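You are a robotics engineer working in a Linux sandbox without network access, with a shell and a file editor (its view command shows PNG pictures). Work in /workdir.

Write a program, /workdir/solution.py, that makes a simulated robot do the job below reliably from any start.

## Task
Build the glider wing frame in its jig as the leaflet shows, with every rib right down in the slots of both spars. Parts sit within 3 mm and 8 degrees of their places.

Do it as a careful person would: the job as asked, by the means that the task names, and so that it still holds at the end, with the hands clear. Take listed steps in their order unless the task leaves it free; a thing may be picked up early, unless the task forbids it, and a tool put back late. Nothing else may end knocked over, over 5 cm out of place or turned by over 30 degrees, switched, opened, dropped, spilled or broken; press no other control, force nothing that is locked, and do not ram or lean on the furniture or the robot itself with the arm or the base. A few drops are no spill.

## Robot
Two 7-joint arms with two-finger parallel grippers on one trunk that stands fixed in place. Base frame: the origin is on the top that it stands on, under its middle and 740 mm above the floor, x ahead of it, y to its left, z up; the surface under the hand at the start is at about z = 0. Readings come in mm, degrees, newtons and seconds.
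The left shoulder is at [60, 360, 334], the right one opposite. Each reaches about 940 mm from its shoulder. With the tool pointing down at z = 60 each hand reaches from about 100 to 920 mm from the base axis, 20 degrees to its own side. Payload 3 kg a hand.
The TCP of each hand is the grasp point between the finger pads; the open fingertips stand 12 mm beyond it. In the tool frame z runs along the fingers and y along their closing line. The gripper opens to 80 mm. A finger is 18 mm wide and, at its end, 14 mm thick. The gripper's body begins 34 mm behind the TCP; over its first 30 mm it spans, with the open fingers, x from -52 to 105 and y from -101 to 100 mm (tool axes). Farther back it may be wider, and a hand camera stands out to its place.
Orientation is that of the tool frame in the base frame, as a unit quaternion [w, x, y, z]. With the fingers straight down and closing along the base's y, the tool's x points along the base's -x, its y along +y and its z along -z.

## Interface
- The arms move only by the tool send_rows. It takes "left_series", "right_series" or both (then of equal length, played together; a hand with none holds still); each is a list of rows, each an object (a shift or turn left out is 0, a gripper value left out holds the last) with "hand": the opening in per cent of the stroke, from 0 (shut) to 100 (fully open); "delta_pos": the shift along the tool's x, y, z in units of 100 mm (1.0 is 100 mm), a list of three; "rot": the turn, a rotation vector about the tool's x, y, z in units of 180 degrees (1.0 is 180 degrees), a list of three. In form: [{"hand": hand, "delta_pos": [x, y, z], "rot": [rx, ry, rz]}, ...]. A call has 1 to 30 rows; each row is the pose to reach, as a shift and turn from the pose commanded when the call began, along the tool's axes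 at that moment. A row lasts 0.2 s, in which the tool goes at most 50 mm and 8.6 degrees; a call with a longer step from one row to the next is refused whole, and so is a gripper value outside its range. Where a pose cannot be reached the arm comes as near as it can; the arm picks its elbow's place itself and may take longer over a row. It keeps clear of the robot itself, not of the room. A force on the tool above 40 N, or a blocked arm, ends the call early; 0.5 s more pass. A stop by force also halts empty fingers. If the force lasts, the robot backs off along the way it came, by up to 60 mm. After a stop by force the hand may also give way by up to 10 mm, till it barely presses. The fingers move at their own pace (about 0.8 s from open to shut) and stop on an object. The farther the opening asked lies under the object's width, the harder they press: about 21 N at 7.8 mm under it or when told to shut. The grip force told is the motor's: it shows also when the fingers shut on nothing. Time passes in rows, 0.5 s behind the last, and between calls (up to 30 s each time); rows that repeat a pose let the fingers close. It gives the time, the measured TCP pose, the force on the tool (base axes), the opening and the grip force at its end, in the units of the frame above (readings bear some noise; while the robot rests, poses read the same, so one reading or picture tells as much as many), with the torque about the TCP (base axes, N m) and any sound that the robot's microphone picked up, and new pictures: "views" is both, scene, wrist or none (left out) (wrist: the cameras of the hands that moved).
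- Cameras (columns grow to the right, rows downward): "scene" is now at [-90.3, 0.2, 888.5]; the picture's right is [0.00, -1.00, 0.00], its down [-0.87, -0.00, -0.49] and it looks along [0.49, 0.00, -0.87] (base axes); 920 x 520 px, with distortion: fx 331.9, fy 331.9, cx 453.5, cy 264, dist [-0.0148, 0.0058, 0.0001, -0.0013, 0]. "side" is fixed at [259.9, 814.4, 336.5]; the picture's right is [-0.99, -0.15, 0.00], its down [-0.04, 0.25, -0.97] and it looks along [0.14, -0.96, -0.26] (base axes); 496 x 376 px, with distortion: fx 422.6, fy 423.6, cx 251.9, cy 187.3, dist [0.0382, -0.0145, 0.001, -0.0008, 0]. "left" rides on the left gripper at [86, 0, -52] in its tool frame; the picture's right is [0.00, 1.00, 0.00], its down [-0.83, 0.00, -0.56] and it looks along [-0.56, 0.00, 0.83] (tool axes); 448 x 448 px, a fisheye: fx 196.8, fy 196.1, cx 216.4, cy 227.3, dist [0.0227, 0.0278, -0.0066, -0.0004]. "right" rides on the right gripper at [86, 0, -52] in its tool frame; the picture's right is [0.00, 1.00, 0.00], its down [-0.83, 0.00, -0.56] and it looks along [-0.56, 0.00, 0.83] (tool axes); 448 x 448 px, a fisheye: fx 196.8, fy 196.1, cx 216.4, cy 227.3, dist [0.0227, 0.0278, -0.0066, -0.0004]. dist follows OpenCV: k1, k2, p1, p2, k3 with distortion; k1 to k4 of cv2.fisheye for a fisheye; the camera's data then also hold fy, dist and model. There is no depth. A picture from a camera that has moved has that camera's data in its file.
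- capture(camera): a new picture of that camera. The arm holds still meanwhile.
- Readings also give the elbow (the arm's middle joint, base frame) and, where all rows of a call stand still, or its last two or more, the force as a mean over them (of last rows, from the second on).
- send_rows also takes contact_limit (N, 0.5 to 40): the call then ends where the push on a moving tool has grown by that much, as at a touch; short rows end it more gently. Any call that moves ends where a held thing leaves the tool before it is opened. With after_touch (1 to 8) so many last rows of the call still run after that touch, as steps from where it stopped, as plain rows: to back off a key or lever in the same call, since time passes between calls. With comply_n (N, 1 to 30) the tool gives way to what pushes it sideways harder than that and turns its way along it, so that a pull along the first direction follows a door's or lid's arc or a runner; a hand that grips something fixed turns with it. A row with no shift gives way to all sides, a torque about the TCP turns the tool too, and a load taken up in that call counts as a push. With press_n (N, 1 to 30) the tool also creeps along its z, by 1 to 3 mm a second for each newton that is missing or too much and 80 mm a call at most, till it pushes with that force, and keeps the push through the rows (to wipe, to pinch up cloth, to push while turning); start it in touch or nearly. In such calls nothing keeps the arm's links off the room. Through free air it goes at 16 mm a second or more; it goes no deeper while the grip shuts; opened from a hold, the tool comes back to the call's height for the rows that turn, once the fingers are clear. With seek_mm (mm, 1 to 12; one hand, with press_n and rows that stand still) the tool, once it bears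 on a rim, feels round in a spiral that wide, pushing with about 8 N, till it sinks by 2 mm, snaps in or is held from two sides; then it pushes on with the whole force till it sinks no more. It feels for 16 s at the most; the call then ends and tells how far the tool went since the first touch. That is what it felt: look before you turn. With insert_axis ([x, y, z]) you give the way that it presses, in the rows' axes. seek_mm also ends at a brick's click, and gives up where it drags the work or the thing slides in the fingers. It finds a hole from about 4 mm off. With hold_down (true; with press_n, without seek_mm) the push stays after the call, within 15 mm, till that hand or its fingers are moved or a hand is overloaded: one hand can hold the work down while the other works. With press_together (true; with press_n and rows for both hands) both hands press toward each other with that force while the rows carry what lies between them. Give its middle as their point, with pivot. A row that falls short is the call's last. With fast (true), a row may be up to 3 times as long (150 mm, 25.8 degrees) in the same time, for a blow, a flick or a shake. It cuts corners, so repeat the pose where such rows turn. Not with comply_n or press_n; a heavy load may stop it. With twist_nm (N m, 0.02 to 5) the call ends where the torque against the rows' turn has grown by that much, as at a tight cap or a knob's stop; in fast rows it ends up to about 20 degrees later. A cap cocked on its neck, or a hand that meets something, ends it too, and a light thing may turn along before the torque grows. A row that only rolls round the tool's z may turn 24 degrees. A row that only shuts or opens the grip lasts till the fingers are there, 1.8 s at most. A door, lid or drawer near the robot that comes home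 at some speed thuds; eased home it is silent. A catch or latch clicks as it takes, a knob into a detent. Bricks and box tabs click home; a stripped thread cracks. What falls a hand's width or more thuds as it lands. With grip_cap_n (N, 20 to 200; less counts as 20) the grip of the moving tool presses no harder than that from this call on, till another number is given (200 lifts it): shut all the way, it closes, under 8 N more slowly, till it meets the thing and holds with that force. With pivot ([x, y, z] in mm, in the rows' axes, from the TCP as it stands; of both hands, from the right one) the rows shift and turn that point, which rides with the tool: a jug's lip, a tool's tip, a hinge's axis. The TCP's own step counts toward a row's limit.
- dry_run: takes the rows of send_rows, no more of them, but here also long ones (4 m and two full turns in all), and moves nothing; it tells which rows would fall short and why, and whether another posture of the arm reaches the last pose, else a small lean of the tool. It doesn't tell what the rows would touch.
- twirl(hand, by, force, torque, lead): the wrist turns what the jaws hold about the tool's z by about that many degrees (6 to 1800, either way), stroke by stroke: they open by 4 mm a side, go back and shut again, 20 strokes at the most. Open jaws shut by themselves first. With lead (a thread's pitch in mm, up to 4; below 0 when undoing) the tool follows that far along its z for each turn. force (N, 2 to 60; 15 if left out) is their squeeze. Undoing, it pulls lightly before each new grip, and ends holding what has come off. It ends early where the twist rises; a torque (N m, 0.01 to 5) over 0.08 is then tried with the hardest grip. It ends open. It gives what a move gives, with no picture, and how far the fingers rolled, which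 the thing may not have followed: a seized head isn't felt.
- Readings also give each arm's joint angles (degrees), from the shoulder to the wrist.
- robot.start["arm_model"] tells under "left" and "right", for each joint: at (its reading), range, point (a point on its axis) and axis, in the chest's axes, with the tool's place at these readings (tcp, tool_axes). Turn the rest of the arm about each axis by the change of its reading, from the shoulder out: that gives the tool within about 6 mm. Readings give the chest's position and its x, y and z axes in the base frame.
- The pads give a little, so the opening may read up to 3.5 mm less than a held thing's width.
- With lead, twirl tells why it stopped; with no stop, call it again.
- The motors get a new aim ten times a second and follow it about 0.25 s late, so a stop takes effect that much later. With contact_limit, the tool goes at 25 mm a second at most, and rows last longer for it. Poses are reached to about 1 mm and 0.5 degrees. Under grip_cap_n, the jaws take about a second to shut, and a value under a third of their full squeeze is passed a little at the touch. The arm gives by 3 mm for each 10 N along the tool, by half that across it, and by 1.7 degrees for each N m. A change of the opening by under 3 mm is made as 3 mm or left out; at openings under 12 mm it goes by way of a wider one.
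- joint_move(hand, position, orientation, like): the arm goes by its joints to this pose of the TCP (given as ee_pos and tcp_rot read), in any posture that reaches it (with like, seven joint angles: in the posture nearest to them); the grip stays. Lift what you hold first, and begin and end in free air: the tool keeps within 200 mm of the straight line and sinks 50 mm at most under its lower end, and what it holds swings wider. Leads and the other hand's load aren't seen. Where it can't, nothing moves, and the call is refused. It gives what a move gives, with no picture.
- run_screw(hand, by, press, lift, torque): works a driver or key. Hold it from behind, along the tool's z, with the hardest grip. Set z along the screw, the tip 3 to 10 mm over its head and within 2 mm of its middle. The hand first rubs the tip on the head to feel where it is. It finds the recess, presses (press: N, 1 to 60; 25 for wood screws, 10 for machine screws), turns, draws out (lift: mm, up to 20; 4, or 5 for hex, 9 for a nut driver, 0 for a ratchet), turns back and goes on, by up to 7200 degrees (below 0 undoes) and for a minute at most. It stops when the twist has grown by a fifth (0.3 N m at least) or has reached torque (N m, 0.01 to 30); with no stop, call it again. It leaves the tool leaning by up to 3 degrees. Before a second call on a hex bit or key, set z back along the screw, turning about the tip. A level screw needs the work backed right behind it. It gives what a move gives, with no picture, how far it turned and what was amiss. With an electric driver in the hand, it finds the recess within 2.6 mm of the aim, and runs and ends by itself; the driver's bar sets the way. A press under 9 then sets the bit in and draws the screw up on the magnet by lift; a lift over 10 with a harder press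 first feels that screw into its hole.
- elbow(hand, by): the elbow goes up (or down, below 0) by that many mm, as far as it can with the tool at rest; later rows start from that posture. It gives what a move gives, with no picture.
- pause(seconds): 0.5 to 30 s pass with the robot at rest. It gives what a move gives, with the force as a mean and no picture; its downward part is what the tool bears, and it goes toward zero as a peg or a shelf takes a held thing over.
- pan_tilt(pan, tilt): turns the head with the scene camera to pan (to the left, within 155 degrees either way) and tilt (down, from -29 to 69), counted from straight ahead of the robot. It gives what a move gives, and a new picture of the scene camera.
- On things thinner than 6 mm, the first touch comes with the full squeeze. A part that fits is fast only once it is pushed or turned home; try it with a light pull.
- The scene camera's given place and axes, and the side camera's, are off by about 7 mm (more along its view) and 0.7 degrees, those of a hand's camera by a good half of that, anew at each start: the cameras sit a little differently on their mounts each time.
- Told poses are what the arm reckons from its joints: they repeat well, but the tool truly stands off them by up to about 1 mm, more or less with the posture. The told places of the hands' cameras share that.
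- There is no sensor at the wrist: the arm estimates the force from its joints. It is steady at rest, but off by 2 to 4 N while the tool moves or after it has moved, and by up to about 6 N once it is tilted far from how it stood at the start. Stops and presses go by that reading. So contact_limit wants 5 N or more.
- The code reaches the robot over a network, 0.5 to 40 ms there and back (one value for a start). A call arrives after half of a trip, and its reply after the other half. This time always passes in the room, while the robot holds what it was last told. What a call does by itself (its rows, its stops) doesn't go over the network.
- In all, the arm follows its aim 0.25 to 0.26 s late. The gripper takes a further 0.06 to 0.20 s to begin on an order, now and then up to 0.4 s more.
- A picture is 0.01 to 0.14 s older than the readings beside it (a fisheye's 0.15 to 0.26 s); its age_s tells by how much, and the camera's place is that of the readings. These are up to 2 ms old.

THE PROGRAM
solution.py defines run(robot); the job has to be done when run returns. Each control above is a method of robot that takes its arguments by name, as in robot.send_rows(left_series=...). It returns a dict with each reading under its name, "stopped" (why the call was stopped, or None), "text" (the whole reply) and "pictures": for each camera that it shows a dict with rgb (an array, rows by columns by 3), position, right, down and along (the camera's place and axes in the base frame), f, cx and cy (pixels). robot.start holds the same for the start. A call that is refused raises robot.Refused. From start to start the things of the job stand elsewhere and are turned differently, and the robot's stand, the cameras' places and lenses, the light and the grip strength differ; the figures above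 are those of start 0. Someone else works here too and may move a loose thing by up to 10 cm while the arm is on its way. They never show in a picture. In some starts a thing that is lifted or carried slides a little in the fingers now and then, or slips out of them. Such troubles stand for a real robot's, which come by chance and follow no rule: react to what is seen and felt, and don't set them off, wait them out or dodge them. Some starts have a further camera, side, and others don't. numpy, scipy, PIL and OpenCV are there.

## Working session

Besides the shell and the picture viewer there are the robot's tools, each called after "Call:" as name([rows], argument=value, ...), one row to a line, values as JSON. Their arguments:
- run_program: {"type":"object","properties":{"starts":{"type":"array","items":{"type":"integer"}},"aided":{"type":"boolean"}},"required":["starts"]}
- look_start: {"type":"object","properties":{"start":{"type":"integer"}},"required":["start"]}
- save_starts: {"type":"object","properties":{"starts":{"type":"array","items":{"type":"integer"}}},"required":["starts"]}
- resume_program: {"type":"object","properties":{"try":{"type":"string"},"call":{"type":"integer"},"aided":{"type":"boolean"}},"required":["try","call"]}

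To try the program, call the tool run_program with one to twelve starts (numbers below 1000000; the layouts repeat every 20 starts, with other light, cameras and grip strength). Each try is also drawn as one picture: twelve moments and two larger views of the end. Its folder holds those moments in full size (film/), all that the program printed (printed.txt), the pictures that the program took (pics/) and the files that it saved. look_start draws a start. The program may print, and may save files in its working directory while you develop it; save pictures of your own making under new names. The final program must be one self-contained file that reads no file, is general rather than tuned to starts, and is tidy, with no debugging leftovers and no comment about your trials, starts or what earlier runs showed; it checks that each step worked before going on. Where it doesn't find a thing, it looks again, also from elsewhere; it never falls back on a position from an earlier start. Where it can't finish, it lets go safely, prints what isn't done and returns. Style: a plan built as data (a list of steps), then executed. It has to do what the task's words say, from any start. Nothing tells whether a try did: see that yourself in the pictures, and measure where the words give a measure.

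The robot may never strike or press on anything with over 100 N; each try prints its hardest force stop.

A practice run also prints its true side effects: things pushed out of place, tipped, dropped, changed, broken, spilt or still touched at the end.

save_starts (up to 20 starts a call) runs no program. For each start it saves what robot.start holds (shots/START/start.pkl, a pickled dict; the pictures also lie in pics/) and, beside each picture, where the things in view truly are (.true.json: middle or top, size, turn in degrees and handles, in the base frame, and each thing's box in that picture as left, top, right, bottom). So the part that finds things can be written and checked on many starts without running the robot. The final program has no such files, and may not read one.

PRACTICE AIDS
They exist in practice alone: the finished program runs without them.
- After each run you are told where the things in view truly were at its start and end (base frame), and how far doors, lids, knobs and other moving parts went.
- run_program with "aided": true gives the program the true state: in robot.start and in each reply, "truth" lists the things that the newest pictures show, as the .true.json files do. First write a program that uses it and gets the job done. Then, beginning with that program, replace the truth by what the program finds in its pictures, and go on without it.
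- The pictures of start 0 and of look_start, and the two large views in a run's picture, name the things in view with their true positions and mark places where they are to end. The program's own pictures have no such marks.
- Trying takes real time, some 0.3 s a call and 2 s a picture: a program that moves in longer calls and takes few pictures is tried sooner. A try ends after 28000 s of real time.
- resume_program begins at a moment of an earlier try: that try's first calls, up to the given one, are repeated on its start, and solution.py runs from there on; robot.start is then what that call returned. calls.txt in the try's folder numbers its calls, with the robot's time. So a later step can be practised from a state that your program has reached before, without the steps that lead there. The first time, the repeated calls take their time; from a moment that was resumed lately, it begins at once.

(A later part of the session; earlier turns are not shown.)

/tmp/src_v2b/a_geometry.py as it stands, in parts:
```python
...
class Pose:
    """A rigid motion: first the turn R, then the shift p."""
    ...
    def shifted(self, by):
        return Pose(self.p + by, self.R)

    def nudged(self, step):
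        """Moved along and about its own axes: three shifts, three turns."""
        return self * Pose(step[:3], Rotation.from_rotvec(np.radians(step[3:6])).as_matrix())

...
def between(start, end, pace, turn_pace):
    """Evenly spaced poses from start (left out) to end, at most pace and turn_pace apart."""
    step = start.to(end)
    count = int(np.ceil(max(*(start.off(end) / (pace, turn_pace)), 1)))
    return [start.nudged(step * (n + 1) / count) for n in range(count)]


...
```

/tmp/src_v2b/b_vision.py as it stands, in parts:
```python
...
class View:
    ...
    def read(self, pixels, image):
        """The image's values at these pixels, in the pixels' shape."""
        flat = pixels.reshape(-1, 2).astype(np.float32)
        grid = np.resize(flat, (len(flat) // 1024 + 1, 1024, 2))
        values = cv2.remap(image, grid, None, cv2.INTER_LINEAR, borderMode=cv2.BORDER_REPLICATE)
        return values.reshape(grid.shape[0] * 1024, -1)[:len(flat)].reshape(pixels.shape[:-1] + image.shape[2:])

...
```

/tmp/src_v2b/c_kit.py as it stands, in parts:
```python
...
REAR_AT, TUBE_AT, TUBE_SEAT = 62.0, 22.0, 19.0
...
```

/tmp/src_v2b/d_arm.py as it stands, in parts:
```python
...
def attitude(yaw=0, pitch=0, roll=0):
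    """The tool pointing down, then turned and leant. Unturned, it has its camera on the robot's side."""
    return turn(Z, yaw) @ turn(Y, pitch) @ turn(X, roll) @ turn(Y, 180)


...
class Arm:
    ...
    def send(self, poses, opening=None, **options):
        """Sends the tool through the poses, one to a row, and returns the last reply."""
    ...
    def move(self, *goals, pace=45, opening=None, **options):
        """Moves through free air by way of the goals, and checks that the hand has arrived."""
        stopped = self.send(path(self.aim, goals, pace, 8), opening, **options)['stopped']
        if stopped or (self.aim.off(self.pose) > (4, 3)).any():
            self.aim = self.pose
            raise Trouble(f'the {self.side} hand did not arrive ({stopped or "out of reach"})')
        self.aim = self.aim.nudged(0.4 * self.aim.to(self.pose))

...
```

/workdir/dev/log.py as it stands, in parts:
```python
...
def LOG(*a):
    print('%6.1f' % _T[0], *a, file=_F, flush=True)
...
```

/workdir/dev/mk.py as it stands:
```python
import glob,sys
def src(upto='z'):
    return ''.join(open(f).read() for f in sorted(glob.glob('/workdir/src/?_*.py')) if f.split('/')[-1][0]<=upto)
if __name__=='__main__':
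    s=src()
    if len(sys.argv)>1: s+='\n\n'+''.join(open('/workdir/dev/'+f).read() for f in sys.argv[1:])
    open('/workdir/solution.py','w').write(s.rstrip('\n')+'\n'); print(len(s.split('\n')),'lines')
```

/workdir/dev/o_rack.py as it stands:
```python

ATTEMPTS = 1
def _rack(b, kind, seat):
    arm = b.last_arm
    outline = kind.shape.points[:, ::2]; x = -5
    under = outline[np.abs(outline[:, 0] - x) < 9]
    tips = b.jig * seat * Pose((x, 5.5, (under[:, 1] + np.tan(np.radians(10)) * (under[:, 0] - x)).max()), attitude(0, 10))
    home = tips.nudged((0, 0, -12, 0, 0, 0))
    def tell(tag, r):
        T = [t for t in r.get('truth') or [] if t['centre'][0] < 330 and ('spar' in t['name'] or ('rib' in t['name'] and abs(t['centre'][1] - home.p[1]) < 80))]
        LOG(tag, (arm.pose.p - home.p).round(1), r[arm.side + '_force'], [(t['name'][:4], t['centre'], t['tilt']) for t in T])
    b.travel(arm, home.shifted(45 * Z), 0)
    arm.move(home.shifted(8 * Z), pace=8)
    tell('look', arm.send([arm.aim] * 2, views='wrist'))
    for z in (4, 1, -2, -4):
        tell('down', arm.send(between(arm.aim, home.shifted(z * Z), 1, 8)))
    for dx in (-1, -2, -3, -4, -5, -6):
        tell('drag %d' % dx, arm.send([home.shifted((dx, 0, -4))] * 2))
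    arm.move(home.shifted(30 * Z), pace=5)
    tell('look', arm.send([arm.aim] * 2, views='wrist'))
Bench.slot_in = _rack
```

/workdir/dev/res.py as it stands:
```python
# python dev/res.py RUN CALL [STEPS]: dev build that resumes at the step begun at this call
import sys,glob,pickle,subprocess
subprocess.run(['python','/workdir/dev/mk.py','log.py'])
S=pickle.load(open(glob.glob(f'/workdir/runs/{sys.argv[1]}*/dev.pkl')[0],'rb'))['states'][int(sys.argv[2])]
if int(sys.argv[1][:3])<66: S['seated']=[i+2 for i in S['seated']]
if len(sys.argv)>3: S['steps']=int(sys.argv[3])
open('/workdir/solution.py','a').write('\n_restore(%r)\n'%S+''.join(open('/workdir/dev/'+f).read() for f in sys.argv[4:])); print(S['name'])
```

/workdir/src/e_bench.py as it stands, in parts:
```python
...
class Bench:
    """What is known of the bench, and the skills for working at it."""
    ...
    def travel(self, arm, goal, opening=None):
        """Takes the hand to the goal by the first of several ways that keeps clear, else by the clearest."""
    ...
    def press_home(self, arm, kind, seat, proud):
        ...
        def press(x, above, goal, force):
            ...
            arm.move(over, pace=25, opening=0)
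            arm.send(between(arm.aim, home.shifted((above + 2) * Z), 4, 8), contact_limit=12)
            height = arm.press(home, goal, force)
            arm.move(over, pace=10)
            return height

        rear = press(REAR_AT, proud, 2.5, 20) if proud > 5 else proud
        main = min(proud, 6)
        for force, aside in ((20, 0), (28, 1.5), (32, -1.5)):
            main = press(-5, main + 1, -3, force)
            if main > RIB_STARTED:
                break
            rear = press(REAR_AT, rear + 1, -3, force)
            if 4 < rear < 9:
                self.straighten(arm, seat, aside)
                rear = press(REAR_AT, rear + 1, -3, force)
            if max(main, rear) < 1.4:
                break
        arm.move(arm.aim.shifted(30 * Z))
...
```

```bash
cd /workdir; sed -i 's/x = -5$/x = 11/; s/; x = -5/; x = 11/' dev/o_rack.py; grep -n "x = " dev/o_rack.py; python dev/res.py 080_start44 454 1 o_rack.py
```

```text
5:    outline = kind.shape.points[:, ::2]; x = 11
1863 lines
left white rib into both spars
```

Call:
resume_program(try="080_start44", call=454, aided=true)

```text
start 44: the program ran to its end; ended at 638 s after 17 calls; force stops 0; side effects: none; picture: runs/082_start44/film.png
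truly, at the start (base frame, mm): main spar middle [521.0, -55.0, 20.0], turned -90.0 degrees; rear spar middle [485.0, -55.0, 17.0], turned -90.0 degrees; wing rib middle [367.0, 290.0, 22.0], turned -90.0 degrees; wing rib middle [375.0, 245.0, 24.0], turned -90.0 degrees; wing rib middle [371.0, 200.0, 23.0], turned -90.0 degrees; wing rib middle [371.0, -310.0, 23.0], turned -90.0 degrees; wing rib middle [367.0, -355.0, 22.0], turned -90.0 degrees; wing rib middle [375.0, -400.0, 24.0], turned -90.0 degrees; carbon tube middle [449.0, -55.0, 14.0], turned -90.0 degrees; servo saddle middle [674.0, -320.0, 20.0], turned 94.0 degrees; leaflet middle [645.0, -64.0, 133.0], turned -88.0 degrees; balsa carton middle [500.0, 420.0, 30.0], turned 0.0 degrees
truly, at the end (base frame, mm): main spar middle [255.0, -55.0, 19.0], turned -90.0 degrees; rear spar middle [317.0, -55.0, 16.0], turned -90.0 degrees; wing rib middle [367.0, 290.0, 22.0], turned -90.0 degrees; wing rib middle [295.0, -85.0, 27.0], turned -90.0 degrees; wing rib middle [291.0, -145.0, 24.0], turned -90.0 degrees; wing rib middle [291.0, 35.0, 25.0], turned -90.0 degrees; wing rib middle [367.0, -355.0, 22.0], turned -90.0 degrees; wing rib middle [295.0, -25.0, 25.0], turned -90.0 degrees; carbon tube middle [449.0, -55.0, 14.0], turned -90.0 degrees; balsa carton middle [500.0, 420.0, 30.0], turned 0.0 degrees; leaflet middle [645.0, -64.0, 133.0], turned -88.0 degrees; clip-in motor middle [524.0, 666.0, 35.0], turned -90.0 degrees
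The wing frame is built.
```

```bash
cd /workdir; grep -vE "refine|lines|stock|grasp|leaflet " runs/082_start44/log.txt | tail -40; grep -vE "refine|lines|stock|grasp|leaflet " runs/080_start44/log.txt | grep -n "STEP" 
```

```text
   0.0 STEP left white rib into both spars call 0 cpu 1
 624.7 look [1.1 0.1 8.7] [0.4, 0.6, 1.3] [('main', [256.0, -55.0, 19.0], 7), ('rear', [317.0, -55.0, 16.0], 0), ('wing', [291.0, 34.0, 29.0], 2), ('wing', [295.0, -26.0, 27.0], 2)]
 626.2 down [ 0.8 -0.2  5.3] [0.6, 1.7, 5.5] [('main', [256.0, -55.0, 19.0], 7), ('rear', [317.0, -55.0, 16.0], 0), ('wing', [291.0, 34.0, 29.0], 1), ('wing', [295.0, -26.0, 26.0], 1)]
 627.5 down [1.3 0.2 4.6] [1.2, 1.4, 10.7] [('main', [256.0, -55.0, 19.0], 8), ('rear', [317.0, -55.0, 16.0], 0), ('wing', [291.0, 34.0, 28.0], 0), ('wing', [295.0, -25.0, 25.0], 0)]
 628.7 down [1.6 0.5 4.1] [0.9, 0.0, 18.3] [('main', [256.0, -55.0, 19.0], 9), ('rear', [317.0, -55.0, 16.0], 0), ('wing', [292.0, 35.0, 27.0], 1), ('wing', [295.0, -25.0, 25.0], 0)]
 629.8 down [0.9 1.1 1.1] [-0.5, 0.1, 16.6] [('main', [255.0, -55.0, 19.0], 3), ('rear', [317.0, -55.0, 16.0], 1), ('wing', [291.0, 35.0, 25.0], 2), ('wing', [295.0, -25.0, 27.0], 2)]
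 630.7 drag -1 [0.8 1.1 1.2] [1.4, 2.3, 15.1] [('main', [255.0, -55.0, 19.0], 3), ('rear', [317.0, -55.0, 16.0], 1), ('wing', [291.0, 35.0, 25.0], 2), ('wing', [295.0, -25.0, 27.0], 2)]
 631.6 drag -2 [0.6 1.2 1.2] [4.1, 0.2, 14.9] [('main', [255.0, -55.0, 19.0], 3), ('rear', [317.0, -55.0, 16.0], 1), ('wing', [291.0, 35.0, 25.0], 2), ('wing', [294.0, -25.0, 27.0], 2)]
 632.6 drag -3 [0.5 1.3 1.2] [6.8, 0.7, 14.2] [('main', [255.0, -55.0, 19.0], 3), ('rear', [317.0, -55.0, 16.0], 1), ('wing', [291.0, 35.0, 25.0], 2), ('wing', [294.0, -25.0, 27.0], 2)]
 633.5 drag -4 [0.5 1.2 1.3] [9.1, 1.1, 13.4] [('main', [255.0, -55.0, 20.0], 2), ('rear', [317.0, -55.0, 16.0], 1), ('wing', [290.0, 35.0, 25.0], 2), ('wing', [294.0, -25.0, 27.0], 2)]
 634.4 drag -5 [0.5 1.2 1.3] [9.0, 1.2, 13.2] [('main', [255.0, -55.0, 20.0], 2), ('rear', [317.0, -55.0, 16.0], 1), ('wing', [290.0, 36.0, 25.0], 2), ('wing', [294.0, -25.0, 27.0], 2)]
 635.3    !! moved main spar [256.0, -55.0, 19.0] -90.0 -> [255.0, -55.0, 20.0] -90.0 1
 635.3    !! moved wing rib [295.0, -85.0, 27.0] -90.0 -> [294.0, -85.0, 30.0] -90.0 4
 635.3 drag -6 [0.4 1.2 1.3] [11.9, 1.7, 12.5] [('main', [255.0, -55.0, 20.0], 1), ('rear', [317.0, -55.0, 16.0], 1), ('wing', [290.0, 36.0, 25.0], 2), ('wing', [294.0, -25.0, 28.0], 3)]
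 637.3    !! moved wing rib [294.0, -85.0, 30.0] -90.0 -> [295.0, -85.0, 27.0] -90.0 1
 638.2 look [-0.1 -0.3 29.9] [0.0, 0.6, 1.7] [('main', [255.0, -55.0, 19.0], 3), ('rear', [317.0, -55.0, 16.0], 0), ('wing', [291.0, 35.0, 25.0], 2), ('wing', [295.0, -25.0, 25.0], 0)]
 638.2 END cpu 1
1:   0.0 STEP find the jig call 0 cpu 1
2:   1.1 STEP draw the hands back call 1 cpu 1
3:   6.8 STEP feel the board's height with the left hand call 4 cpu 3
6:  23.1 STEP calibrate the left hand's camera call 15 cpu 3
8:  45.6 STEP feel the board's height with the right hand call 30 cpu 3
11:  60.9 STEP calibrate the right hand's camera call 41 cpu 3
13:  84.0 STEP calibrate the head's camera call 56 cpu 4
14:  86.5 STEP find the parts call 58 cpu 6
15:  88.9 STEP rear spar into the jig call 59 cpu 9
20: 131.0 STEP main spar into the jig call 86 cpu 13
25: 176.4 STEP right orange rib into both spars call 115 cpu 18
36: 271.1 STEP left orange rib into both spars call 188 cpu 23
46: 366.6 STEP right white rib into both spars call 263 cpu 28
56: 461.1 STEP left white rib into both spars call 336 cpu 33
77: 617.7 STEP left white rib into both spars call 454 cpu 40
86: 721.0 STEP left white rib into both spars call 532 cpu 43
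95: 829.1 STEP left white rib into both spars call 611 cpu 47
103: 929.2 STEP right blue rib into both spars call 685 cpu 47
118:1088.6 STEP left blue rib into both spars call 805 cpu 52
130:1213.3 STEP every rib right down call 901 cpu 57
143:1376.6 STEP carbon tube into the notches call 1032 cpu 58
148:1423.0 STEP servo saddle astride the rear spar call 1063 cpu 62
153:1489.7 STEP hands clear call 1107 cpu 67
```

```bash
cd /workdir; python - <<'E'
p='src/e_bench.py'
s=open(p).read()
s=s.replace("""        for force, aside in ((20, 0), (28, 1.5), (32, -1.5)):
            main = press(-5, main + 1, -3, force)
""","""        for force, front, aside in ((20, -5, 0), (28, 11, 1.5), (32, 3, -1.5)):
            main = press(front, main + 1, -3, force)
""")
open(p,'w').write(s)
E
python dev/res.py 080_start44 336 1
```

```text
1863 lines
left white rib into both spars
```

Call:
resume_program(try="080_start44", call=336, aided=true)

```text
start 44: the program ran to its end; ended at 559 s after 76 calls; force stops 0; side effects: none; picture: runs/083_start44/film.png
truly, at the start (base frame, mm): main spar middle [521.0, -55.0, 20.0], turned -90.0 degrees; rear spar middle [485.0, -55.0, 17.0], turned -90.0 degrees; wing rib middle [367.0, 290.0, 22.0], turned -90.0 degrees; wing rib middle [375.0, 245.0, 24.0], turned -90.0 degrees; wing rib middle [371.0, 200.0, 23.0], turned -90.0 degrees; wing rib middle [371.0, -310.0, 23.0], turned -90.0 degrees; wing rib middle [367.0, -355.0, 22.0], turned -90.0 degrees; wing rib middle [375.0, -400.0, 24.0], turned -90.0 degrees; carbon tube middle [449.0, -55.0, 14.0], turned -90.0 degrees; servo saddle middle [674.0, -320.0, 20.0], turned 94.0 degrees; leaflet middle [645.0, -64.0, 133.0], turned -88.0 degrees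; balsa carton middle [500.0, 420.0, 30.0], turned 0.0 degrees
truly, at the end (base frame, mm): main spar middle [255.0, -55.0, 19.0], turned -90.0 degrees; rear spar middle [317.0, -55.0, 16.0], turned -90.0 degrees; wing rib middle [367.0, 290.0, 22.0], turned -90.0 degrees; wing rib middle [295.0, -85.0, 26.0], turned -90.0 degrees; wing rib middle [291.0, -145.0, 24.0], turned -90.0 degrees; wing rib middle [291.0, 34.0, 24.0], turned -90.0 degrees; wing rib middle [367.0, -355.0, 22.0], turned -90.0 degrees; wing rib middle [295.0, -25.0, 25.0], turned -90.0 degrees; carbon tube middle [449.0, -55.0, 14.0], turned -90.0 degrees; balsa carton middle [500.0, 420.0, 30.0], turned 0.0 degrees; leaflet middle [645.0, -64.0, 133.0], turned -88.0 degrees; clip-in motor middle [524.0, 666.0, 35.0], turned -90.0 degrees
The wing frame is built.
```

```bash
cd /workdir; grep -vE "refine|lines|stock|grasp|leaflet " runs/083_start44/log.txt | tail -30 | cut -c1-220; grep -n "for force, front" -A8 src/e_bench.py
```

```text
   0.0 STEP left white rib into both spars call 0 cpu 1
 484.3   took white rib gap 5.6 slip [-0.07  0.   -0.18  0.    0.09  0.  ] call 13
 498.1     press 271,47 -> -0.1 | 11.6/-0 8.5/-2 5.5/-2 3.1/-2 0.2/1 -0.0/6 -0.1/14 -0.1/19 0.8/-4 | xy [0.52 0.24]
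 499.3   level [ 3.5  0.  30.1][-0.  13.9  0. ]
 501.5   home [256.3  46.5  39.6][-0.   7.9 -0.3] gap 5.6 call 28
 503.6   home [256.3  34.4  39.4][-0.2  7.9 -0.3] gap 5.6 call 30
 514.3     press 256,34 -> 5.4 | 19.8/1 17.5/3 16.6/8 15.2/12 13.6/16 11.1/14 7.0/14 6.8/15 5.4/15 6.0/-1 | xy [ 0.23 -0.26]
 531.3     press 319,40 -> 1.3 | 12.3/2 11.8/8 11.0/13 7.9/12 5.1/12 4.3/17 3.3/17 1.3/15 3.4/2 | xy [ 0.44 -0.58]
 544.0     press 252,40 -> 0.3 | 5.4/0 2.6/1 2.0/6 1.7/14 0.4/16 0.3/22 2.1/1 | xy [ 0.24 -0.18]
 557.4     press 319,40 -> 0.3 | 1.8/-1 0.5/3 0.4/10 0.3/17 0.3/18 0.3/21 2.0/-3 | xy [0.14 0.32]
 559.2 END cpu 6
654:        for force, front, aside in ((20, -5, 0), (28, 11, 1.5), (32, 3, -1.5)):
655-            main = press(front, main + 1, -3, force)
656-            if main > RIB_STARTED:
657-                break
658-            rear = press(REAR_AT, rear + 1, -3, force)
659-            if 4 < rear < 9:
660-                self.straighten(arm, seat, aside)
661-                rear = press(REAR_AT, rear + 1, -3, force)
662-            if max(main, rear) < 1.4:
```

```bash
cd /workdir; python dev/res.py 080_start44 454 1
```

```text
1863 lines
left white rib into both spars
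```

Call:
resume_program(try="080_start44", call=454, aided=true)

```text
start 44: the program ran to its end; ended at 821 s after 152 calls; force stops 0; side effects: none; picture: runs/084_start44/film.png
truly, at the start (base frame, mm): main spar middle [521.0, -55.0, 20.0], turned -90.0 degrees; rear spar middle [485.0, -55.0, 17.0], turned -90.0 degrees; wing rib middle [367.0, 290.0, 22.0], turned -90.0 degrees; wing rib middle [375.0, 245.0, 24.0], turned -90.0 degrees; wing rib middle [371.0, 200.0, 23.0], turned -90.0 degrees; wing rib middle [371.0, -310.0, 23.0], turned -90.0 degrees; wing rib middle [367.0, -355.0, 22.0], turned -90.0 degrees; wing rib middle [375.0, -400.0, 24.0], turned -90.0 degrees; carbon tube middle [449.0, -55.0, 14.0], turned -90.0 degrees; servo saddle middle [674.0, -320.0, 20.0], turned 94.0 degrees; leaflet middle [645.0, -64.0, 133.0], turned -88.0 degrees; balsa carton middle [500.0, 420.0, 30.0], turned 0.0 degrees
truly, at the end (base frame, mm): main spar middle [255.0, -55.0, 19.0], turned -90.0 degrees; rear spar middle [317.0, -55.0, 16.0], turned -90.0 degrees; wing rib middle [367.0, 290.0, 22.0], turned -90.0 degrees; wing rib middle [295.0, -86.0, 28.0], turned -90.0 degrees; wing rib middle [291.0, -146.0, 25.0], turned -90.0 degrees; wing rib middle [291.0, 34.0, 24.0], turned -90.0 degrees; wing rib middle [367.0, -355.0, 22.0], turned -90.0 degrees; wing rib middle [295.0, -26.0, 27.0], turned -90.0 degrees; carbon tube middle [449.0, -55.0, 14.0], turned -90.0 degrees; balsa carton middle [500.0, 420.0, 30.0], turned 0.0 degrees; leaflet middle [645.0, -64.0, 133.0], turned -88.0 degrees; clip-in motor middle [524.0, 666.0, 35.0], turned -90.0 degrees
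left white rib into both spars: the white rib stands 3.0 mm high at the main spar and 2.5 mm at the rear one
The wing frame is built.
```

```bash
cd /workdir; grep -vE "refine|lines|stock|grasp|leaflet " runs/084_start44/log.txt | tail -40 | cut -c1-240; echo; grep -vE "refine|lines|stock|grasp|leaflet " runs/080_start44/log.txt | sed -n 56,150p | cut -c1-200
```

```text
   0.0 STEP left white rib into both spars call 0 cpu 1
 634.1     press 319,40 -> 3.2 | 11.9/1 9.3/2 6.4/2 4.4/3 4.0/5 3.2/8 4.9/1 | xy [ 1.44 -0.18]
 646.8     press 252,40 -> 4.0 | 6.2/-0 4.7/3 4.3/11 4.1/18 4.1/20 4.0/22 5.6/1 | xy [0.34 0.12]
 658.7     press 319,40 -> 2.9 | 4.5/3 3.4/7 3.0/11 2.9/19 2.9/20 4.7/0 | xy [1.14 0.12]
 672.0     press 268,40 -> 3.4 | 5.0/1 4.3/9 4.2/13 3.8/20 3.5/27 3.4/29 5.4/-2 | xy [1.34 0.44]
 685.4     press 319,40 -> 2.4 | 4.4/3 2.9/7 2.7/13 2.5/21 2.4/26 2.4/30 4.4/1 | xy [0.84 0.42]
 698.6     press 260,40 -> 3.0 | 4.6/0 4.1/6 3.8/13 3.6/20 3.4/24 3.0/32 4.8/-2 | xy [1.14 0.63]
 713.6     press 319,40 -> 2.5 | 3.9/2 3.0/6 2.8/14 2.7/21 2.6/28 2.5/30 2.5/33 4.5/0 | xy [0.74 0.42]
 715.4 TROUBLE the white rib stands 3.0 mm high at the main spar and 2.5 mm at the rear one
 720.1 STEP left white rib into both spars call 77 cpu 2
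 737.7     press 319,40 -> 3.2 | 12.2/1 9.2/3 6.9/2 4.0/6 3.6/7 3.2/8 5.5/1 | xy [ 0.34 -0.08]
 749.0     press 252,40 -> 3.8 | 5.4/-1 4.3/4 4.1/8 3.9/16 3.8/21 5.3/-2 | xy [0.44 0.42]
 762.2     press 319,40 -> 2.6 | 4.4/2 3.5/5 2.7/11 2.6/18 2.6/20 2.6/22 3.9/1 | xy [1.34 0.52]
 775.5     press 268,40 -> 3.4 | 4.7/2 4.3/7 3.9/14 3.5/21 3.4/26 3.4/28 5.0/-2 | xy [1.74 0.44]
 789.1     press 319,40 -> 2.4 | 3.9/2 2.9/7 2.6/15 2.5/19 2.4/27 2.4/28 3.9/2 | xy [0.54 0.52]
 803.7     press 260,40 -> -0.2 | 4.4/3 3.9/8 3.5/15 3.2/22 3.0/27 -0.1/25 -0.2/33 1.1/0 | xy [-0.06 -0.47]
 818.8     press 319,40 -> 0.1 | 2.3/1 0.4/3 0.3/10 0.1/17 0.1/24 0.1/31 0.1/33 1.5/-1 | xy [0.04 0.32]
 820.6 END cpu 2

 461.1 STEP left white rib into both spars call 336 cpu 33
 484.8   took white rib gap 5.6 slip [-0.2   0.    0.07  0.    0.1   0.  ] call 349
 499.7     press 271,47 -> -2.0 | 11.3/-1 8.0/-2 5.7/-2 2.5/-1 -0.4/-3 -1.4/2 -1.6/11 -1.9/16 -2.0/21 -1.7/-2 | xy [0.82 0.24]
 500.8   level [ 3.8  0.  28. ][ 0.  13.9  0. ]
 503.1   home [257.1  46.4  37.5][ 0.   7.9 -0.2] gap 5.6 call 365
 505.1   home [256.9  34.4  37.5][-0.1  7.9 -0.1] gap 5.6 call 367
 516.2     press 257,34 -> 5.2 | 19.6/1 17.7/5 16.6/10 15.0/14 13.5/17 11.2/18 9.1/18 7.5/16 5.2/17 5.5/4 | xy [ 0.21 -0.11]
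 525.3    !! moved main spar [255.0, -55.0, 19.0] -90.0 -> [256.0, -55.0, 19.0] -90.0 6
 529.2    !! moved main spar [256.0, -55.0, 19.0] -90.0 -> [256.0, -56.0, 19.0] -90.0 12
 533.2     press 319,40 -> 3.0 | 11.8/-1 10.3/2 9.5/8 6.9/8 5.0/11 3.9/13 3.5/14 3.0/17 5.7/4 | xy [3.34 0.22]
 534.3    !! moved wing rib [295.0, -85.0, 24.0] -90.0 -> [295.0, -85.0, 27.0] -90.0 2
 543.4    !! moved main spar [256.0, -56.0, 19.0] -90.0 -> [256.0, -55.0, 19.0] -90.0 6
 543.4     press 252,40 -> 5.1 | 6.1/1 5.7/9 5.4/13 5.1/21 7.1/1 | xy [0.64 0.22]
 551.2    !! moved main spar [256.0, -55.0, 19.0] -90.0 -> [256.0, -55.0, 19.0] -90.0 12
 555.4     press 319,40 -> 2.9 | 6.8/3 5.4/6 3.4/7 3.1/14 2.9/20 5.2/-2 | xy [2.04 0.22]
 566.9    !! moved main spar [256.0, -55.0, 19.0] -90.0 -> [256.0, -55.0, 19.0] -90.0 6
 566.9     press 252,40 -> 4.1 | 5.8/-0 5.3/7 5.1/15 4.4/20 4.1/28 5.9/-0 | xy [0.94 0.42]
 580.4     press 319,40 -> 2.5 | 4.8/3 3.0/6 2.8/14 2.7/21 2.6/26 2.5/28 4.8/-1 | xy [0.84 0.12]
 595.0     press 252,40 -> 3.9 | 5.0/3 4.6/10 4.4/17 4.2/22 4.1/30 4.0/32 3.9/34 5.8/0 | xy [0.14 0.12]
 608.6     press 319,40 -> 2.6 | 4.1/4 3.0/7 2.8/14 2.7/21 2.6/28 2.6/32 4.5/-1 | xy [0.34 0.22]
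 610.4 TROUBLE the white rib stands 3.9 mm high at the main spar and 2.6 mm at the rear one
 617.7 STEP left white rib into both spars call 454 cpu 40
 635.7     press 319,40 -> 3.0 | 12.2/0 8.9/1 6.2/0 4.3/3 3.7/6 3.6/7 3.0/9 4.6/1 | xy [0.64 0.22]
 647.0     press 252,40 -> 4.1 | 6.9/2 4.7/4 4.4/10 4.2/17 4.1/20 6.2/-1 | xy [0.14 0.52]
 657.4     press 319,40 -> 2.8 | 4.6/3 3.2/7 2.8/12 2.8/20 4.4/1 | xy [1.04 0.02]
 669.2     press 252,40 -> 4.0 | 4.8/3 4.4/10 4.3/14 4.2/22 4.0/29 5.4/-1 | xy [0.54 0.62]
 682.6     press 319,40 -> 2.5 | 4.7/2 3.4/7 2.9/12 2.7/19 2.6/26 2.5/29 4.1/2 | xy [1.24 0.32]
 697.2     press 252,40 -> 3.9 | 4.7/2 4.4/8 4.2/15 4.3/22 4.1/29 4.0/32 3.9/34 5.9/-1 | xy [0.64 0.32]
 712.2     press 319,40 -> 2.4 | 4.2/3 3.1/7 2.8/13 2.6/20 2.6/28 2.5/30 2.4/34 4.3/-1 | xy [0.74 0.72]
 714.0 TROUBLE the white rib stands 3.9 mm high at the main spar and 2.4 mm at the rear one
 721.0 STEP left white rib into both spars call 532 cpu 43
 742.1     press 319,40 -> 3.0 | 12.3/-1 8.9/-2 6.7/-1 4.4/1 4.0/4 3.4/6 3.0/8 4.4/-1 | xy [1.04 0.12]
 753.5     press 252,40 -> 4.0 | 5.9/2 4.6/5 4.3/14 4.1/18 4.0/20 5.4/1 | xy [0.34 0.32]
 765.4     press 319,40 -> 2.5 | 4.6/2 3.6/6 2.7/13 2.6/17 2.5/22 4.3/0 | xy [1.14 0.62]
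 778.5     press 252,40 -> 3.8 | 4.7/2 4.4/9 4.2/16 4.0/23 3.9/26 3.8/30 5.2/1 | xy [0.94 0.22]
 792.2     press 319,40 -> 2.5 | 4.1/2 2.9/8 2.7/13 2.6/20 2.5/28 2.5/29 4.3/-1 | xy [0.64 0.62]
 805.5     press 252,40 -> 3.8 | 4.4/5 4.1/10 3.9/17 4.0/24 3.9/32 3.8/35 5.3/-2 | xy [0.74 0.52]
 820.4     press 319,40 -> 2.4 | 4.1/3 3.0/6 2.8/13 2.7/20 2.5/27 2.5/32 2.4/33 4.5/-0 | xy [0.44 0.62]
 822.3 TROUBLE the white rib stands 3.8 mm high at the main spar and 2.4 mm at the rear one
 829.1 STEP left white rib into both spars call 611 cpu 47
 847.8     press 319,40 -> 3.0 | 13.5/-1 10.4/-0 7.1/0 4.8/1 3.5/5 3.0/8 5.2/0 | xy [ 0.04 -0.38]
 860.6     press 252,40 -> 3.6 | 7.1/-1 4.5/1 4.1/10 3.9/14 3.7/20 3.6/24 5.2/-0 | xy [0.44 0.22]
 872.4     press 319,40 -> 2.4 | 4.2/2 3.2/6 2.7/13 2.5/18 2.4/20 4.0/1 | xy [1.64 0.22]
 885.6     press 252,40 -> 3.7 | 4.6/2 4.3/7 4.0/15 3.9/21 3.7/26 3.7/28 5.8/1 | xy [0.54 0.22]
 897.8     press 319,40 -> 2.6 | 3.7/3 2.9/9 2.8/14 2.7/21 2.6/28 4.3/2 | xy [0.94 0.32]
 913.7     press 252,40 -> 0.1 | 4.8/0 4.3/9 4.1/13 3.9/20 3.8/28 0.2/21 0.1/30 0.1/35 1.7/-1 | xy [-0.06  0.12]
 927.3     press 319,40 -> 0.3 | 2.5/1 0.6/4 0.5/12 0.4/19 0.3/26 0.3/33 1.9/-1 | xy [0.04 0.52]
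 929.2 STEP right blue rib into both spars call 685 cpu 47
 953.7   took blue rib gap 5.4 slip [ 0.14  0.    0.7   0.   -0.    0.  ] call 698
 969.4     press 270,-217 -> -0.1 | 11.1/1 8.2/1 5.1/-1 1.4/1 0.3/3 0.1/9 -0.0/16 -0.1/17 -0.1/19 0.3/2 | xy [ 0.54 -0.16]
 970.3   level [ 3.4  0.  29.2][ 0. 14.  0.]
 972.5   home [ 257.  -216.9   38.9][0.  8.  0.1] gap 5.4 call 714
 974.6   home [ 257.5 -205.1   39. ][0.1 8.  0.2] gap 5.4 call 716
 985.4     press 257,-205 -> 5.0 | 18.3/-2 17.3/5 16.2/8 14.6/10 13.2/13 9.6/12 9.5/18 9.2/21 5.0/13 5.0/0 | xy [-0.55  0.01]
 999.8     press 319,-200 -> 3.1 | 11.6/-0 8.9/3 7.1/5 6.6/7 4.6/9 3.1/11 4.6/1 | xy [ 2.49 -0.29]
1012.6     press 252,-200 -> 4.5 | 6.0/0 5.1/3 4.6/9 4.7/13 4.5/20 4.5/20 6.1/-1 | xy [ 0.09 -0.59]
1026.0     press 319,-200 -> 2.3 | 4.7/2 3.6/8 2.5/11 2.4/16 2.3/20 2.3/22 3.9/1 | xy [ 1.49 -0.29]
1027.2    !! moved wing rib [291.0, 35.0, 23.0] -90.0 -> [291.0, 35.0, 26.0] -90.0 2
1039.3     press 252,-200 -> 3.9 | 4.8/2 4.4/8 4.4/14 4.2/18 4.1/24 3.9/29 5.4/-1 | xy [ 0.09 -0.29]
1055.7     press 319,-200 -> -0.1 | 3.9/3 3.0/7 2.4/11 2.3/16 1.2/21 1.1/25 0.1/28 -0.1/28 1.4/-1 | xy [ 0.19 -0.39]
1071.6     press 252,-200 -> -0.5 | 3.2/-1 1.4/-2 1.0/6 0.4/12 -0.1/16 -0.2/22 -0.3/27 -0.5/31 0.8/-2 | xy [-0.11 -0.49]
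1086.8     press 319,-200 -> -0.3 | 0.3/1 0.1/7 0.0/13 -0.1/20 -0.2/26 -0.2/29 -0.3/34 1.1/1 | xy [-0.01 -0.39]
1088.6 STEP left blue rib into both spars call 805 cpu 52
1111.2   took blue rib gap 5.4 slip [-0.11  0.   -0.11  0.   -0.03  0.  ] call 818
1126.2     press 271,107 -> -0.8 | 11.0/0 8.4/2 4.3/1 1.8/2 -0.3/5 -0.5/10 -0.7/17 -0.8/19 -0.4/3 | xy [0.33 0.44]
1127.1   level [ 3.7  0.  29.3][-0. 14.  0.]
1129.3   home [256.4 106.4  38.4][ 0.   8.  -0.2] gap 5.4 call 834
1131.4   home [256.4  94.4  38.4][-0.1  8.  -0.2] gap 5.4 call 836
1141.2     press 256,94 -> 5.8 | 19.1/3 17.9/5 15.7/8 13.9/11 11.8/11 9.0/14 8.9/21 5.8/21 6.3/2 | xy [ 0.41 -0.54]
1155.4     press 320,100 -> 2.5 | 11.6/-1 9.7/1 8.5/4 7.1/8 5.6/10 2.5/9 4.1/-0 | xy [2.65 0.32]
1168.3     press 253,100 -> 4.3 | 6.3/1 5.0/2 4.6/9 4.4/16 4.4/18 4.3/20 6.0/-0 | xy [0.05 0.42]
1183.1     press 320,100 -> 0.3 | 4.8/3 3.4/8 2.1/11 1.9/16 0.8/19 0.6/20 0.3/22 2.5/1 | xy [0.15 0.52]
1197.7     press 253,100 -> 0.5 | 4.5/-1 1.4/1 0.9/6 0.7/12 0.6/20 0.5/26 0.5/28 2.9/0 | xy [0.15 0.42]
1211.3     press 320,100 -> 0.1 | 0.6/2 0.4/8 0.3/15 0.3/19 0.2/26 0.1/31 1.4/-1 | xy [0.05 0.52]
1213.3 STEP every rib right down call 901 cpu 57
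1234.1     press 252,-200 -> -0.0 | 4.0/-1 0.5/0 0.1/6 0.1/13 -0.0/18 -0.0/20 1.1/1 | xy [ 0.29 -0.09]
1248.1     press 319,-200 -> -0.6 | 3.9/-0 0.5/-1 0.1/4 -0.5/11 -0.6/15 -0.6/18 -0.6/21 0.7/-1 | xy [ 1.49 -0.29]
1261.2     press 252,-140 -> -0.3 | 3.9/2 1.0/2 -0.0/7 -0.1/14 -0.3/18 -0.3/20 1.8/0 | xy [0.49 0.01]
1275.2     press 319,-140 -> -0.3 | 3.3/1 1.2/2 0.1/6 -0.0/13 -0.1/19 -0.3/20 -0.3/22 0.4/0 | xy [0.79 0.21]
1288.2     press 252,-80 -> -0.6 | 3.8/1 2.3/3 1.9/11 1.6/18 -0.6/15 -0.6/21 0.6/1 | xy [ 1.2  -0.29]
1299.3     press 319,-80 -> -0.1 | 3.8/-1 0.9/1 0.0/5 -0.1/12 -0.1/20 1.7/-1 | xy [ 0.3  -0.29]
1311.2     press 252,-20 -> -0.6 | 3.5/-1 1.2/1 -0.0/6 -0.3/14 -0.6/22 0.7/1 | xy [0.91 0.21]
1325.1     press 319,-20 -> -0.6 | 3.7/0 1.0/-2 -0.1/5 -0.6/12 -0.4/17 -0.6/19 -0.6/22 1.6/-3 | xy [1.81 0.01]
1336.7     press 252,40 -> -0.5 | 4.2/2 1.7/1 -0.0/6 -0.5/16 -0.5/21 1.4/1 | xy [-0.09  0.21]
1350.5     press 319,40 -> -0.4 | 5.4/-0 1.9/0 -0.0/1 -0.1/8 -0.1/18 -0.4/19 -0.4/22 2.0/1 | xy [ 0.61 -0.09]
1362.5     press 253,100 -> -0.1 | 3.9/0 1.6/0 0.1/10 -0.1/17 -0.1/26 2.0/0 | xy [ 0.42 -0.19]
1374.9     press 320,100 -> -0.6 | 4.6/0 1.2/-2 -0.3/2 -0.5/14 -0.6/20 -0.6/23 2.0/-1 | xy [ 0.02 -0.29]
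1376.6 STEP carbon tube into the notches call 1032 cpu 58
1400.7   took carbon tube gap 6.6 slip [-0.05  0.   -0.05  0.   -0.23  0.  ] call 1045
1405.1   home [277.8 -55.6  43.1][  0.    0.2 -89.9] gap 6.6 call 1048
1413.9     press 278,-56 -> 0.9 | 12.9/1 10.3/-0 7.3/0 4.7/0 1.3/-0 0.9/6 0.9/14 1.8/-1 | xy [ 0.49 -0.06]
1423.0   check carbon tube off -0.4
1423.0 STEP servo saddle astride the rear spar call 1063 cpu 62
1458.6   took servo saddle gap 12.6 slip [ 0.03  0.   -2.57  0.   -0.11  0.  ] call 1082
1469.5   home [318.  -54.6  40.7][  0.1 -26.5  89.9] gap 12.6 call 1089
```

```bash
cd /workdir; cat > dev/o_rack.py <<'E'

ATTEMPTS = 1
def _rack(b, kind, seat):
    arm = b.last_arm
    outline = kind.shape.points[:, ::2]
    def spot(x):
        under = outline[np.abs(outline[:, 0] - x) < 9]
        tips = b.jig * seat * Pose((x, 5.5, (under[:, 1] + np.tan(np.radians(10)) * (under[:, 0] - x)).max()), attitude(0, 10))
        return tips.nudged((0, 0, -12, 0, 0, 0))
    def tell(tag, r):
        T = [t for t in r.get('truth') or [] if t['centre'][0] < 330 and ('spar' in t['name'] or ('rib' in t['name'] and abs(t['centre'][1] - home.p[1]) < 80))]
        LOG(tag, (arm.pose.p - home.p).round(1), r[arm.side + '_force'], [(t['name'][:4], t['centre'], t['tilt']) for t in T])
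    home = spot(REAR_AT)
    b.travel(arm, home.shifted(45 * Z), 0)
    arm.move(home.shifted(8 * Z), pace=8)
    tell('look', arm.send([arm.aim] * 2, views='wrist'))
    for z in (4, 1, -2, -4):
        tell('down', arm.send(between(arm.aim, home.shifted(z * Z), 1, 8)))
    for dx in (-1, -2, -3, -4, -5, -6):
        tell('drag %d' % dx, arm.send([home.shifted((dx, 0, -4))] * 2))
    arm.move(home.shifted(30 * Z), pace=5)
    tell('look', arm.send([arm.aim] * 2, views='wrist'))
    home = spot(-5)
    arm.move(home.shifted(30 * Z), pace=10)
    arm.move(home.shifted(8 * Z), pace=8)
    LOG('main', arm.press(home, -3, 20))
    arm.move(home.shifted(30 * Z), pace=5)
    tell('look', arm.send([arm.aim] * 2, views='wrist'))
Bench.slot_in = _rack
E
python dev/res.py 080_start44 454 1 o_rack.py
```

```text
1863 lines
left white rib into both spars
```

Call:
resume_program(try="080_start44", call=454, aided=true)

```text
start 44: the program ran to its end; ended at 651 s after 27 calls; force stops 0; side effects: none; picture: runs/085_start44/film.png
truly, at the start (base frame, mm): main spar middle [521.0, -55.0, 20.0], turned -90.0 degrees; rear spar middle [485.0, -55.0, 17.0], turned -90.0 degrees; wing rib middle [367.0, 290.0, 22.0], turned -90.0 degrees; wing rib middle [375.0, 245.0, 24.0], turned -90.0 degrees; wing rib middle [371.0, 200.0, 23.0], turned -90.0 degrees; wing rib middle [371.0, -310.0, 23.0], turned -90.0 degrees; wing rib middle [367.0, -355.0, 22.0], turned -90.0 degrees; wing rib middle [375.0, -400.0, 24.0], turned -90.0 degrees; carbon tube middle [449.0, -55.0, 14.0], turned -90.0 degrees; servo saddle middle [674.0, -320.0, 20.0], turned 94.0 degrees; leaflet middle [645.0, -64.0, 133.0], turned -88.0 degrees; balsa carton middle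 [500.0, 420.0, 30.0], turned 0.0 degrees
truly, at the end (base frame, mm): main spar middle [256.0, -55.0, 19.0], turned -90.0 degrees; rear spar middle [317.0, -55.0, 16.0], turned -90.0 degrees; wing rib middle [367.0, 290.0, 22.0], turned -90.0 degrees; wing rib middle [295.0, -85.0, 27.0], turned -90.0 degrees; wing rib middle [291.0, -145.0, 25.0], turned -90.0 degrees; wing rib middle [291.0, 35.0, 29.0], turned -90.0 degrees; wing rib middle [367.0, -355.0, 22.0], turned -90.0 degrees; wing rib middle [295.0, -24.0, 26.0], turned -90.0 degrees; carbon tube middle [449.0, -55.0, 14.0], turned -90.0 degrees; balsa carton middle [500.0, 420.0, 30.0], turned 0.0 degrees; leaflet middle [645.0, -64.0, 133.0], turned -88.0 degrees; clip-in motor middle [524.0, 666.0, 35.0], turned -90.0 degrees
The wing frame is built.
```

```bash
cd /workdir; grep -vE "refine|lines|stock|grasp|leaflet " runs/085_start44/log.txt | tail -40 | cut -c1-240
```

```text
   0.0 STEP left white rib into both spars call 0 cpu 1
 624.3 look [ 0.1 -0.2  8.1] [-0.1, 0.5, 2.1] [('main', [256.0, -55.0, 19.0], 7), ('rear', [317.0, -55.0, 16.0], 0), ('wing', [291.0, 34.0, 29.0], 2), ('wing', [295.0, -26.0, 27.0], 2)]
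 625.9 down [0.5 0.  5.1] [2.9, 1.7, 4.3] [('main', [256.0, -55.0, 19.0], 9), ('rear', [317.0, -55.0, 16.0], 0), ('wing', [292.0, 34.0, 28.0], 0), ('wing', [295.0, -26.0, 25.0], 0)]
 627.2 down [1.  0.1 3.6] [2.8, 0.5, 7.5] [('main', [256.0, -55.0, 19.0], 10), ('rear', [317.0, -55.0, 16.0], 0), ('wing', [292.0, 34.0, 27.0], 1), ('wing', [295.0, -25.0, 25.0], 0)]
 628.3 down [1.4 0.2 3. ] [0.4, -0.6, 13.8] [('main', [256.0, -55.0, 19.0], 10), ('rear', [317.0, -55.0, 16.0], 0), ('wing', [292.0, 35.0, 27.0], 2), ('wing', [295.0, -25.0, 25.0], 0)]
 629.4 down [1.4 0.4 2.9] [1.5, -1.5, 18.4] [('main', [256.0, -55.0, 19.0], 10), ('rear', [317.0, -55.0, 16.0], 0), ('wing', [292.0, 35.0, 26.0], 2), ('wing', [295.0, -25.0, 25.0], 0)]
 630.4 drag -1 [1.4 0.5 2.9] [1.4, -1.1, 18.4] [('main', [256.0, -55.0, 19.0], 10), ('rear', [317.0, -55.0, 16.0], 0), ('wing', [292.0, 35.0, 26.0], 2), ('wing', [295.0, -25.0, 25.0], 0)]
 631.3 drag -2 [1.3 0.6 3. ] [3.9, -0.8, 17.8] [('main', [256.0, -55.0, 19.0], 10), ('rear', [317.0, -55.0, 16.0], 0), ('wing', [292.0, 35.0, 26.0], 2), ('wing', [295.0, -25.0, 25.0], 0)]
 632.2 drag -3 [1.3 0.7 3. ] [6.4, 0.0, 16.9] [('main', [256.0, -55.0, 19.0], 10), ('rear', [317.0, -55.0, 16.0], 0), ('wing', [292.0, 35.0, 26.0], 2), ('wing', [295.0, -25.0, 25.0], 0)]
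 633.1 drag -4 [1.2 0.7 3. ] [11.1, 1.1, 15.0] [('main', [256.0, -55.0, 19.0], 10), ('rear', [317.0, -55.0, 16.0], 0), ('wing', [292.0, 35.0, 26.0], 2), ('wing', [295.0, -25.0, 25.0], 0)]
 634.0 drag -5 [1.2 0.7 3. ] [11.1, 1.3, 15.0] [('main', [256.0, -55.0, 19.0], 10), ('rear', [317.0, -55.0, 16.0], 0), ('wing', [292.0, 35.0, 26.0], 2), ('wing', [295.0, -25.0, 25.0], 0)]
 635.0 drag -6 [1.2 0.7 3. ] [13.3, 1.7, 14.3] [('main', [256.0, -55.0, 19.0], 10), ('rear', [317.0, -55.0, 16.0], 0), ('wing', [292.0, 35.0, 26.0], 2), ('wing', [295.0, -25.0, 25.0], 0)]
 637.8 look [-0.5  0.  29.9] [0.1, 0.2, 0.1] [('main', [256.0, -55.0, 19.0], 7), ('rear', [317.0, -55.0, 16.0], 0), ('wing', [291.0, 35.0, 29.0], 2), ('wing', [295.0, -25.0, 26.0], 1)]
 646.2    !! moved wing rib [295.0, -26.0, 27.0] -90.0 -> [295.0, -24.0, 25.0] -90.0 0
 648.8     press 252,40 -> 4.2 | 5.3/-1 4.6/7 4.4/11 4.2/18 4.2/20 5.8/-1 | xy [0.44 0.52]
 648.8 main 4.16707815259435
 651.3 look [ 0.3  0.1 29.9] [-1.8, 0.4, 1.0] [('main', [256.0, -55.0, 19.0], 7), ('rear', [317.0, -55.0, 16.0], 0), ('wing', [291.0, 35.0, 29.0], 2), ('wing', [295.0, -24.0, 26.0], 1)]
 651.3 END cpu 1
```

```bash
cd /workdir; for d in runs/05[5-9]_* runs/06* runs/07* runs/080*; do n=$(grep -c "stands" $d/printed.txt 2>/dev/null); [ "$n" != "0" ] && { echo $d $n; grep stands $d/printed.txt | cut -c1-150; }; done; ls runs | tail -70 | tr '\n' ' '; cat dev/t57.py | head -40
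```

```text
runs/069_start76 7
every rib right down: the white rib stands 1.7 mm high at the main spar and 5.6 mm at the rear one
every rib right down: the white rib stands 1.8 mm high at the main spar and 5.8 mm at the rear one
every rib right down: the white rib stands 1.8 mm high at the main spar and 5.7 mm at the rear one
every rib right down: the white rib stands 2.0 mm high at the main spar and 5.7 mm at the rear one
every rib right down: the white rib stands 1.9 mm high at the main spar and 5.4 mm at the rear one
every rib right down: the white rib stands 1.9 mm high at the main spar and 5.7 mm at the rear one
every rib right down: the white rib stands 1.9 mm high at the main spar and 5.6 mm at the rear one
runs/073_start76 12
every rib right down: the white rib stands 1.7 mm high at the main spar and 5.5 mm at the rear one
every rib right down: the white rib stands 1.7 mm high at the main spar and 5.5 mm at the rear one
every rib right down: the white rib stands 1.8 mm high at the main spar and 5.3 mm at the rear one
every rib right down: the white rib stands 1.8 mm high at the main spar and 5.6 mm at the rear one
every rib right down: the white rib stands 2.0 mm high at the main spar and 5.6 mm at the rear one
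every rib right down: the white rib stands 1.8 mm high at the main spar and 5.6 mm at the rear one
every rib right down: the white rib stands 1.9 mm high at the main spar and 5.4 mm at the rear one
every rib right down: the white rib stands 2.0 mm high at the main spar and 5.5 mm at the rear one
every rib right down: the white rib stands 2.0 mm high at the main spar and 5.5 mm at the rear one
every rib right down: the white rib stands 2.0 mm high at the main spar and 5.5 mm at the rear one
every rib right down: the white rib stands 2.0 mm high at the main spar and 5.5 mm at the rear one
every rib right down: the white rib stands 1.9 mm high at the main spar and 5.4 mm at the rear one
runs/075_start16 3
left orange rib into both spars: the orange rib stands 3.6 mm high at the main spar and 11.6 mm at the rear one
left orange rib into both spars: the orange rib stands 3.4 mm high at the main spar and 10.7 mm at the rear one
left orange rib into both spars: the orange rib stands 3.8 mm high at the main spar and 10.5 mm at the rear one
runs/077_start16 12
left white rib into both spars: the white rib stands 9.4 mm high at the main spar and 7.0 mm at the rear one
left white rib into both spars: the white rib stands 9.4 mm high at the main spar and 8.6 mm at the rear one
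left white rib into both spars: the white rib stands 8.9 mm high at the main spar and 9.6 mm at the rear one
left white rib into both spars: the white rib stands 8.5 mm high at the main spar and 10.4 mm at the rear one
left white rib into both spars: the white rib stands 7.9 mm high at the main spar and 10.9 mm at the rear one
left white rib into both spars: the white rib stands 7.8 mm high at the main spar and 11.2 mm at the rear one
left white rib into both spars: the white rib stands 7.1 mm high at the main spar and 12.0 mm at the rear one
left white rib into both spars: the white rib stands 7.1 mm high at the main spar and 11.8 mm at the rear one
left white rib into both spars: the white rib stands 6.9 mm high at the main spar and 11.8 mm at the rear one
left white rib into both spars: the white rib stands 6.9 mm high at the main spar and 11.9 mm at the rear one
left white rib into both spars: the white rib stands 6.7 mm high at the main spar and 11.8 mm at the rear one
left white rib into both spars: the white rib stands 6.8 mm high at the main spar and 11.9 mm at the rear one
runs/078_start16 3
left white rib into both spars: the white rib stands 9.4 mm high at the main spar and 7.8 mm at the rear one
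right blue rib into both spars: the blue rib stands 6.3 mm high at the main spar and 3.1 mm at the rear one
right blue rib into both spars: the blue rib stands 2.2 mm high at the main spar and 2.4 mm at the rear one
runs/079_start16 1
right blue rib into both spars: the blue rib stands 9.4 mm high at the main spar and 6.8 mm at the rear one
runs/080_start44 3
left white rib into both spars: the white rib stands 3.9 mm high at the main spar and 2.6 mm at the rear one
left white rib into both spars: the white rib stands 3.9 mm high at the main spar and 2.4 mm at the rear one
left white rib into both spars: the white rib stands 3.8 mm high at the main spar and 2.4 mm at the rear one
runs/080_start48 1
left white rib into both spars: the white rib stands 3.3 mm high at the main spar and 2.1 mm at the rear one
053_start41 053_start43 053_start46 053_start50 054_start18 054_start24 054_start25 054_start27 054_start28 054_start34 054_start35 054_start37 054_start39 054_start40 054_start50 055_start64 055_start65 055_start67 055_start71 055_start72 055_start73 056_start60 056_start62 056_start68 056_start70 056_start77 056_start79 057_start61 057_start63 057_start66 057_start69 058_start74 058_start75 058_start76 058_start78 059_start76 060_start76 061_start76 062_start76 063_start76 064_start76 065_start76 066_start76 067_start76 068_start76 069_start67 069_start76 070_start76 071_start76 072_start76 073_start76 074_start76 075_start16 075_start56 075_start76 076_start16 077_start16 078_start16 079_start16 080_start16 080_start42 080_start44 080_start45 080_start47 080_start48 081_start44 082_start44 083_start44 084_start44 085_start44 import glob,re
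import numpy as np
R=[]
for f in sorted(glob.glob('runs/0[4-9]*/log.txt')):
    L=open(f).read().split('\n')
    for i,l in enumerate(L):
        if '  level' not in l or 'FORCED' in ''.join(L[max(i-8,0):i]): continue
        P=[];tilt=0
        for l2 in L[i+1:]:
            if 'level' in l2 or 'STEP' in l2 or 'TROUBLE' in l2: break
            m=re.search(r'press (\d+),(-?\d+) -> (-?[\d.]+) \| (.*) \| xy \[(.*)\]',l2)
            if m: P.append((int(m[1]),int(m[2]),float(m[3]),[tuple(map(float,x.split('/'))) for x in m[4].split()],np.array(m[5].split(),float)))
            m=re.search(r'moved main spar.* (\d+)$',l2)
            if m: tilt=max(tilt,int(m[1]))
        k=[j for j,p in enumerate(P) if p[0]>300]
        if not k or k[0]==0 or len(P)<k[0]+3: continue
        k=k[0]; held=P[k-1]; fr=np.median([x[1] for x in P[0][3] if 10.5<x[0]<16] or [np.nan])
        R.append((f[5:17],held[1],fr,held[2],held[4][0],P[k][2],max(x[1] for x in P[k][3]),P[k][4][0],P[k+1][2],len(P)-k,tilt))
print(len(R))
for r in R:
    if r[2]>=11 or r[8]>1.4 or r[7]>1.5 or r[10]: print('%s y%4d fric %4.0f held %.1f dx %.1f | rear %.1f F %2.0f dx %.1f | main %.1f n %d tilt %d'%r)
print(np.nanpercentile([r[2] for r in R],[10,50,75,90,97]))
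```

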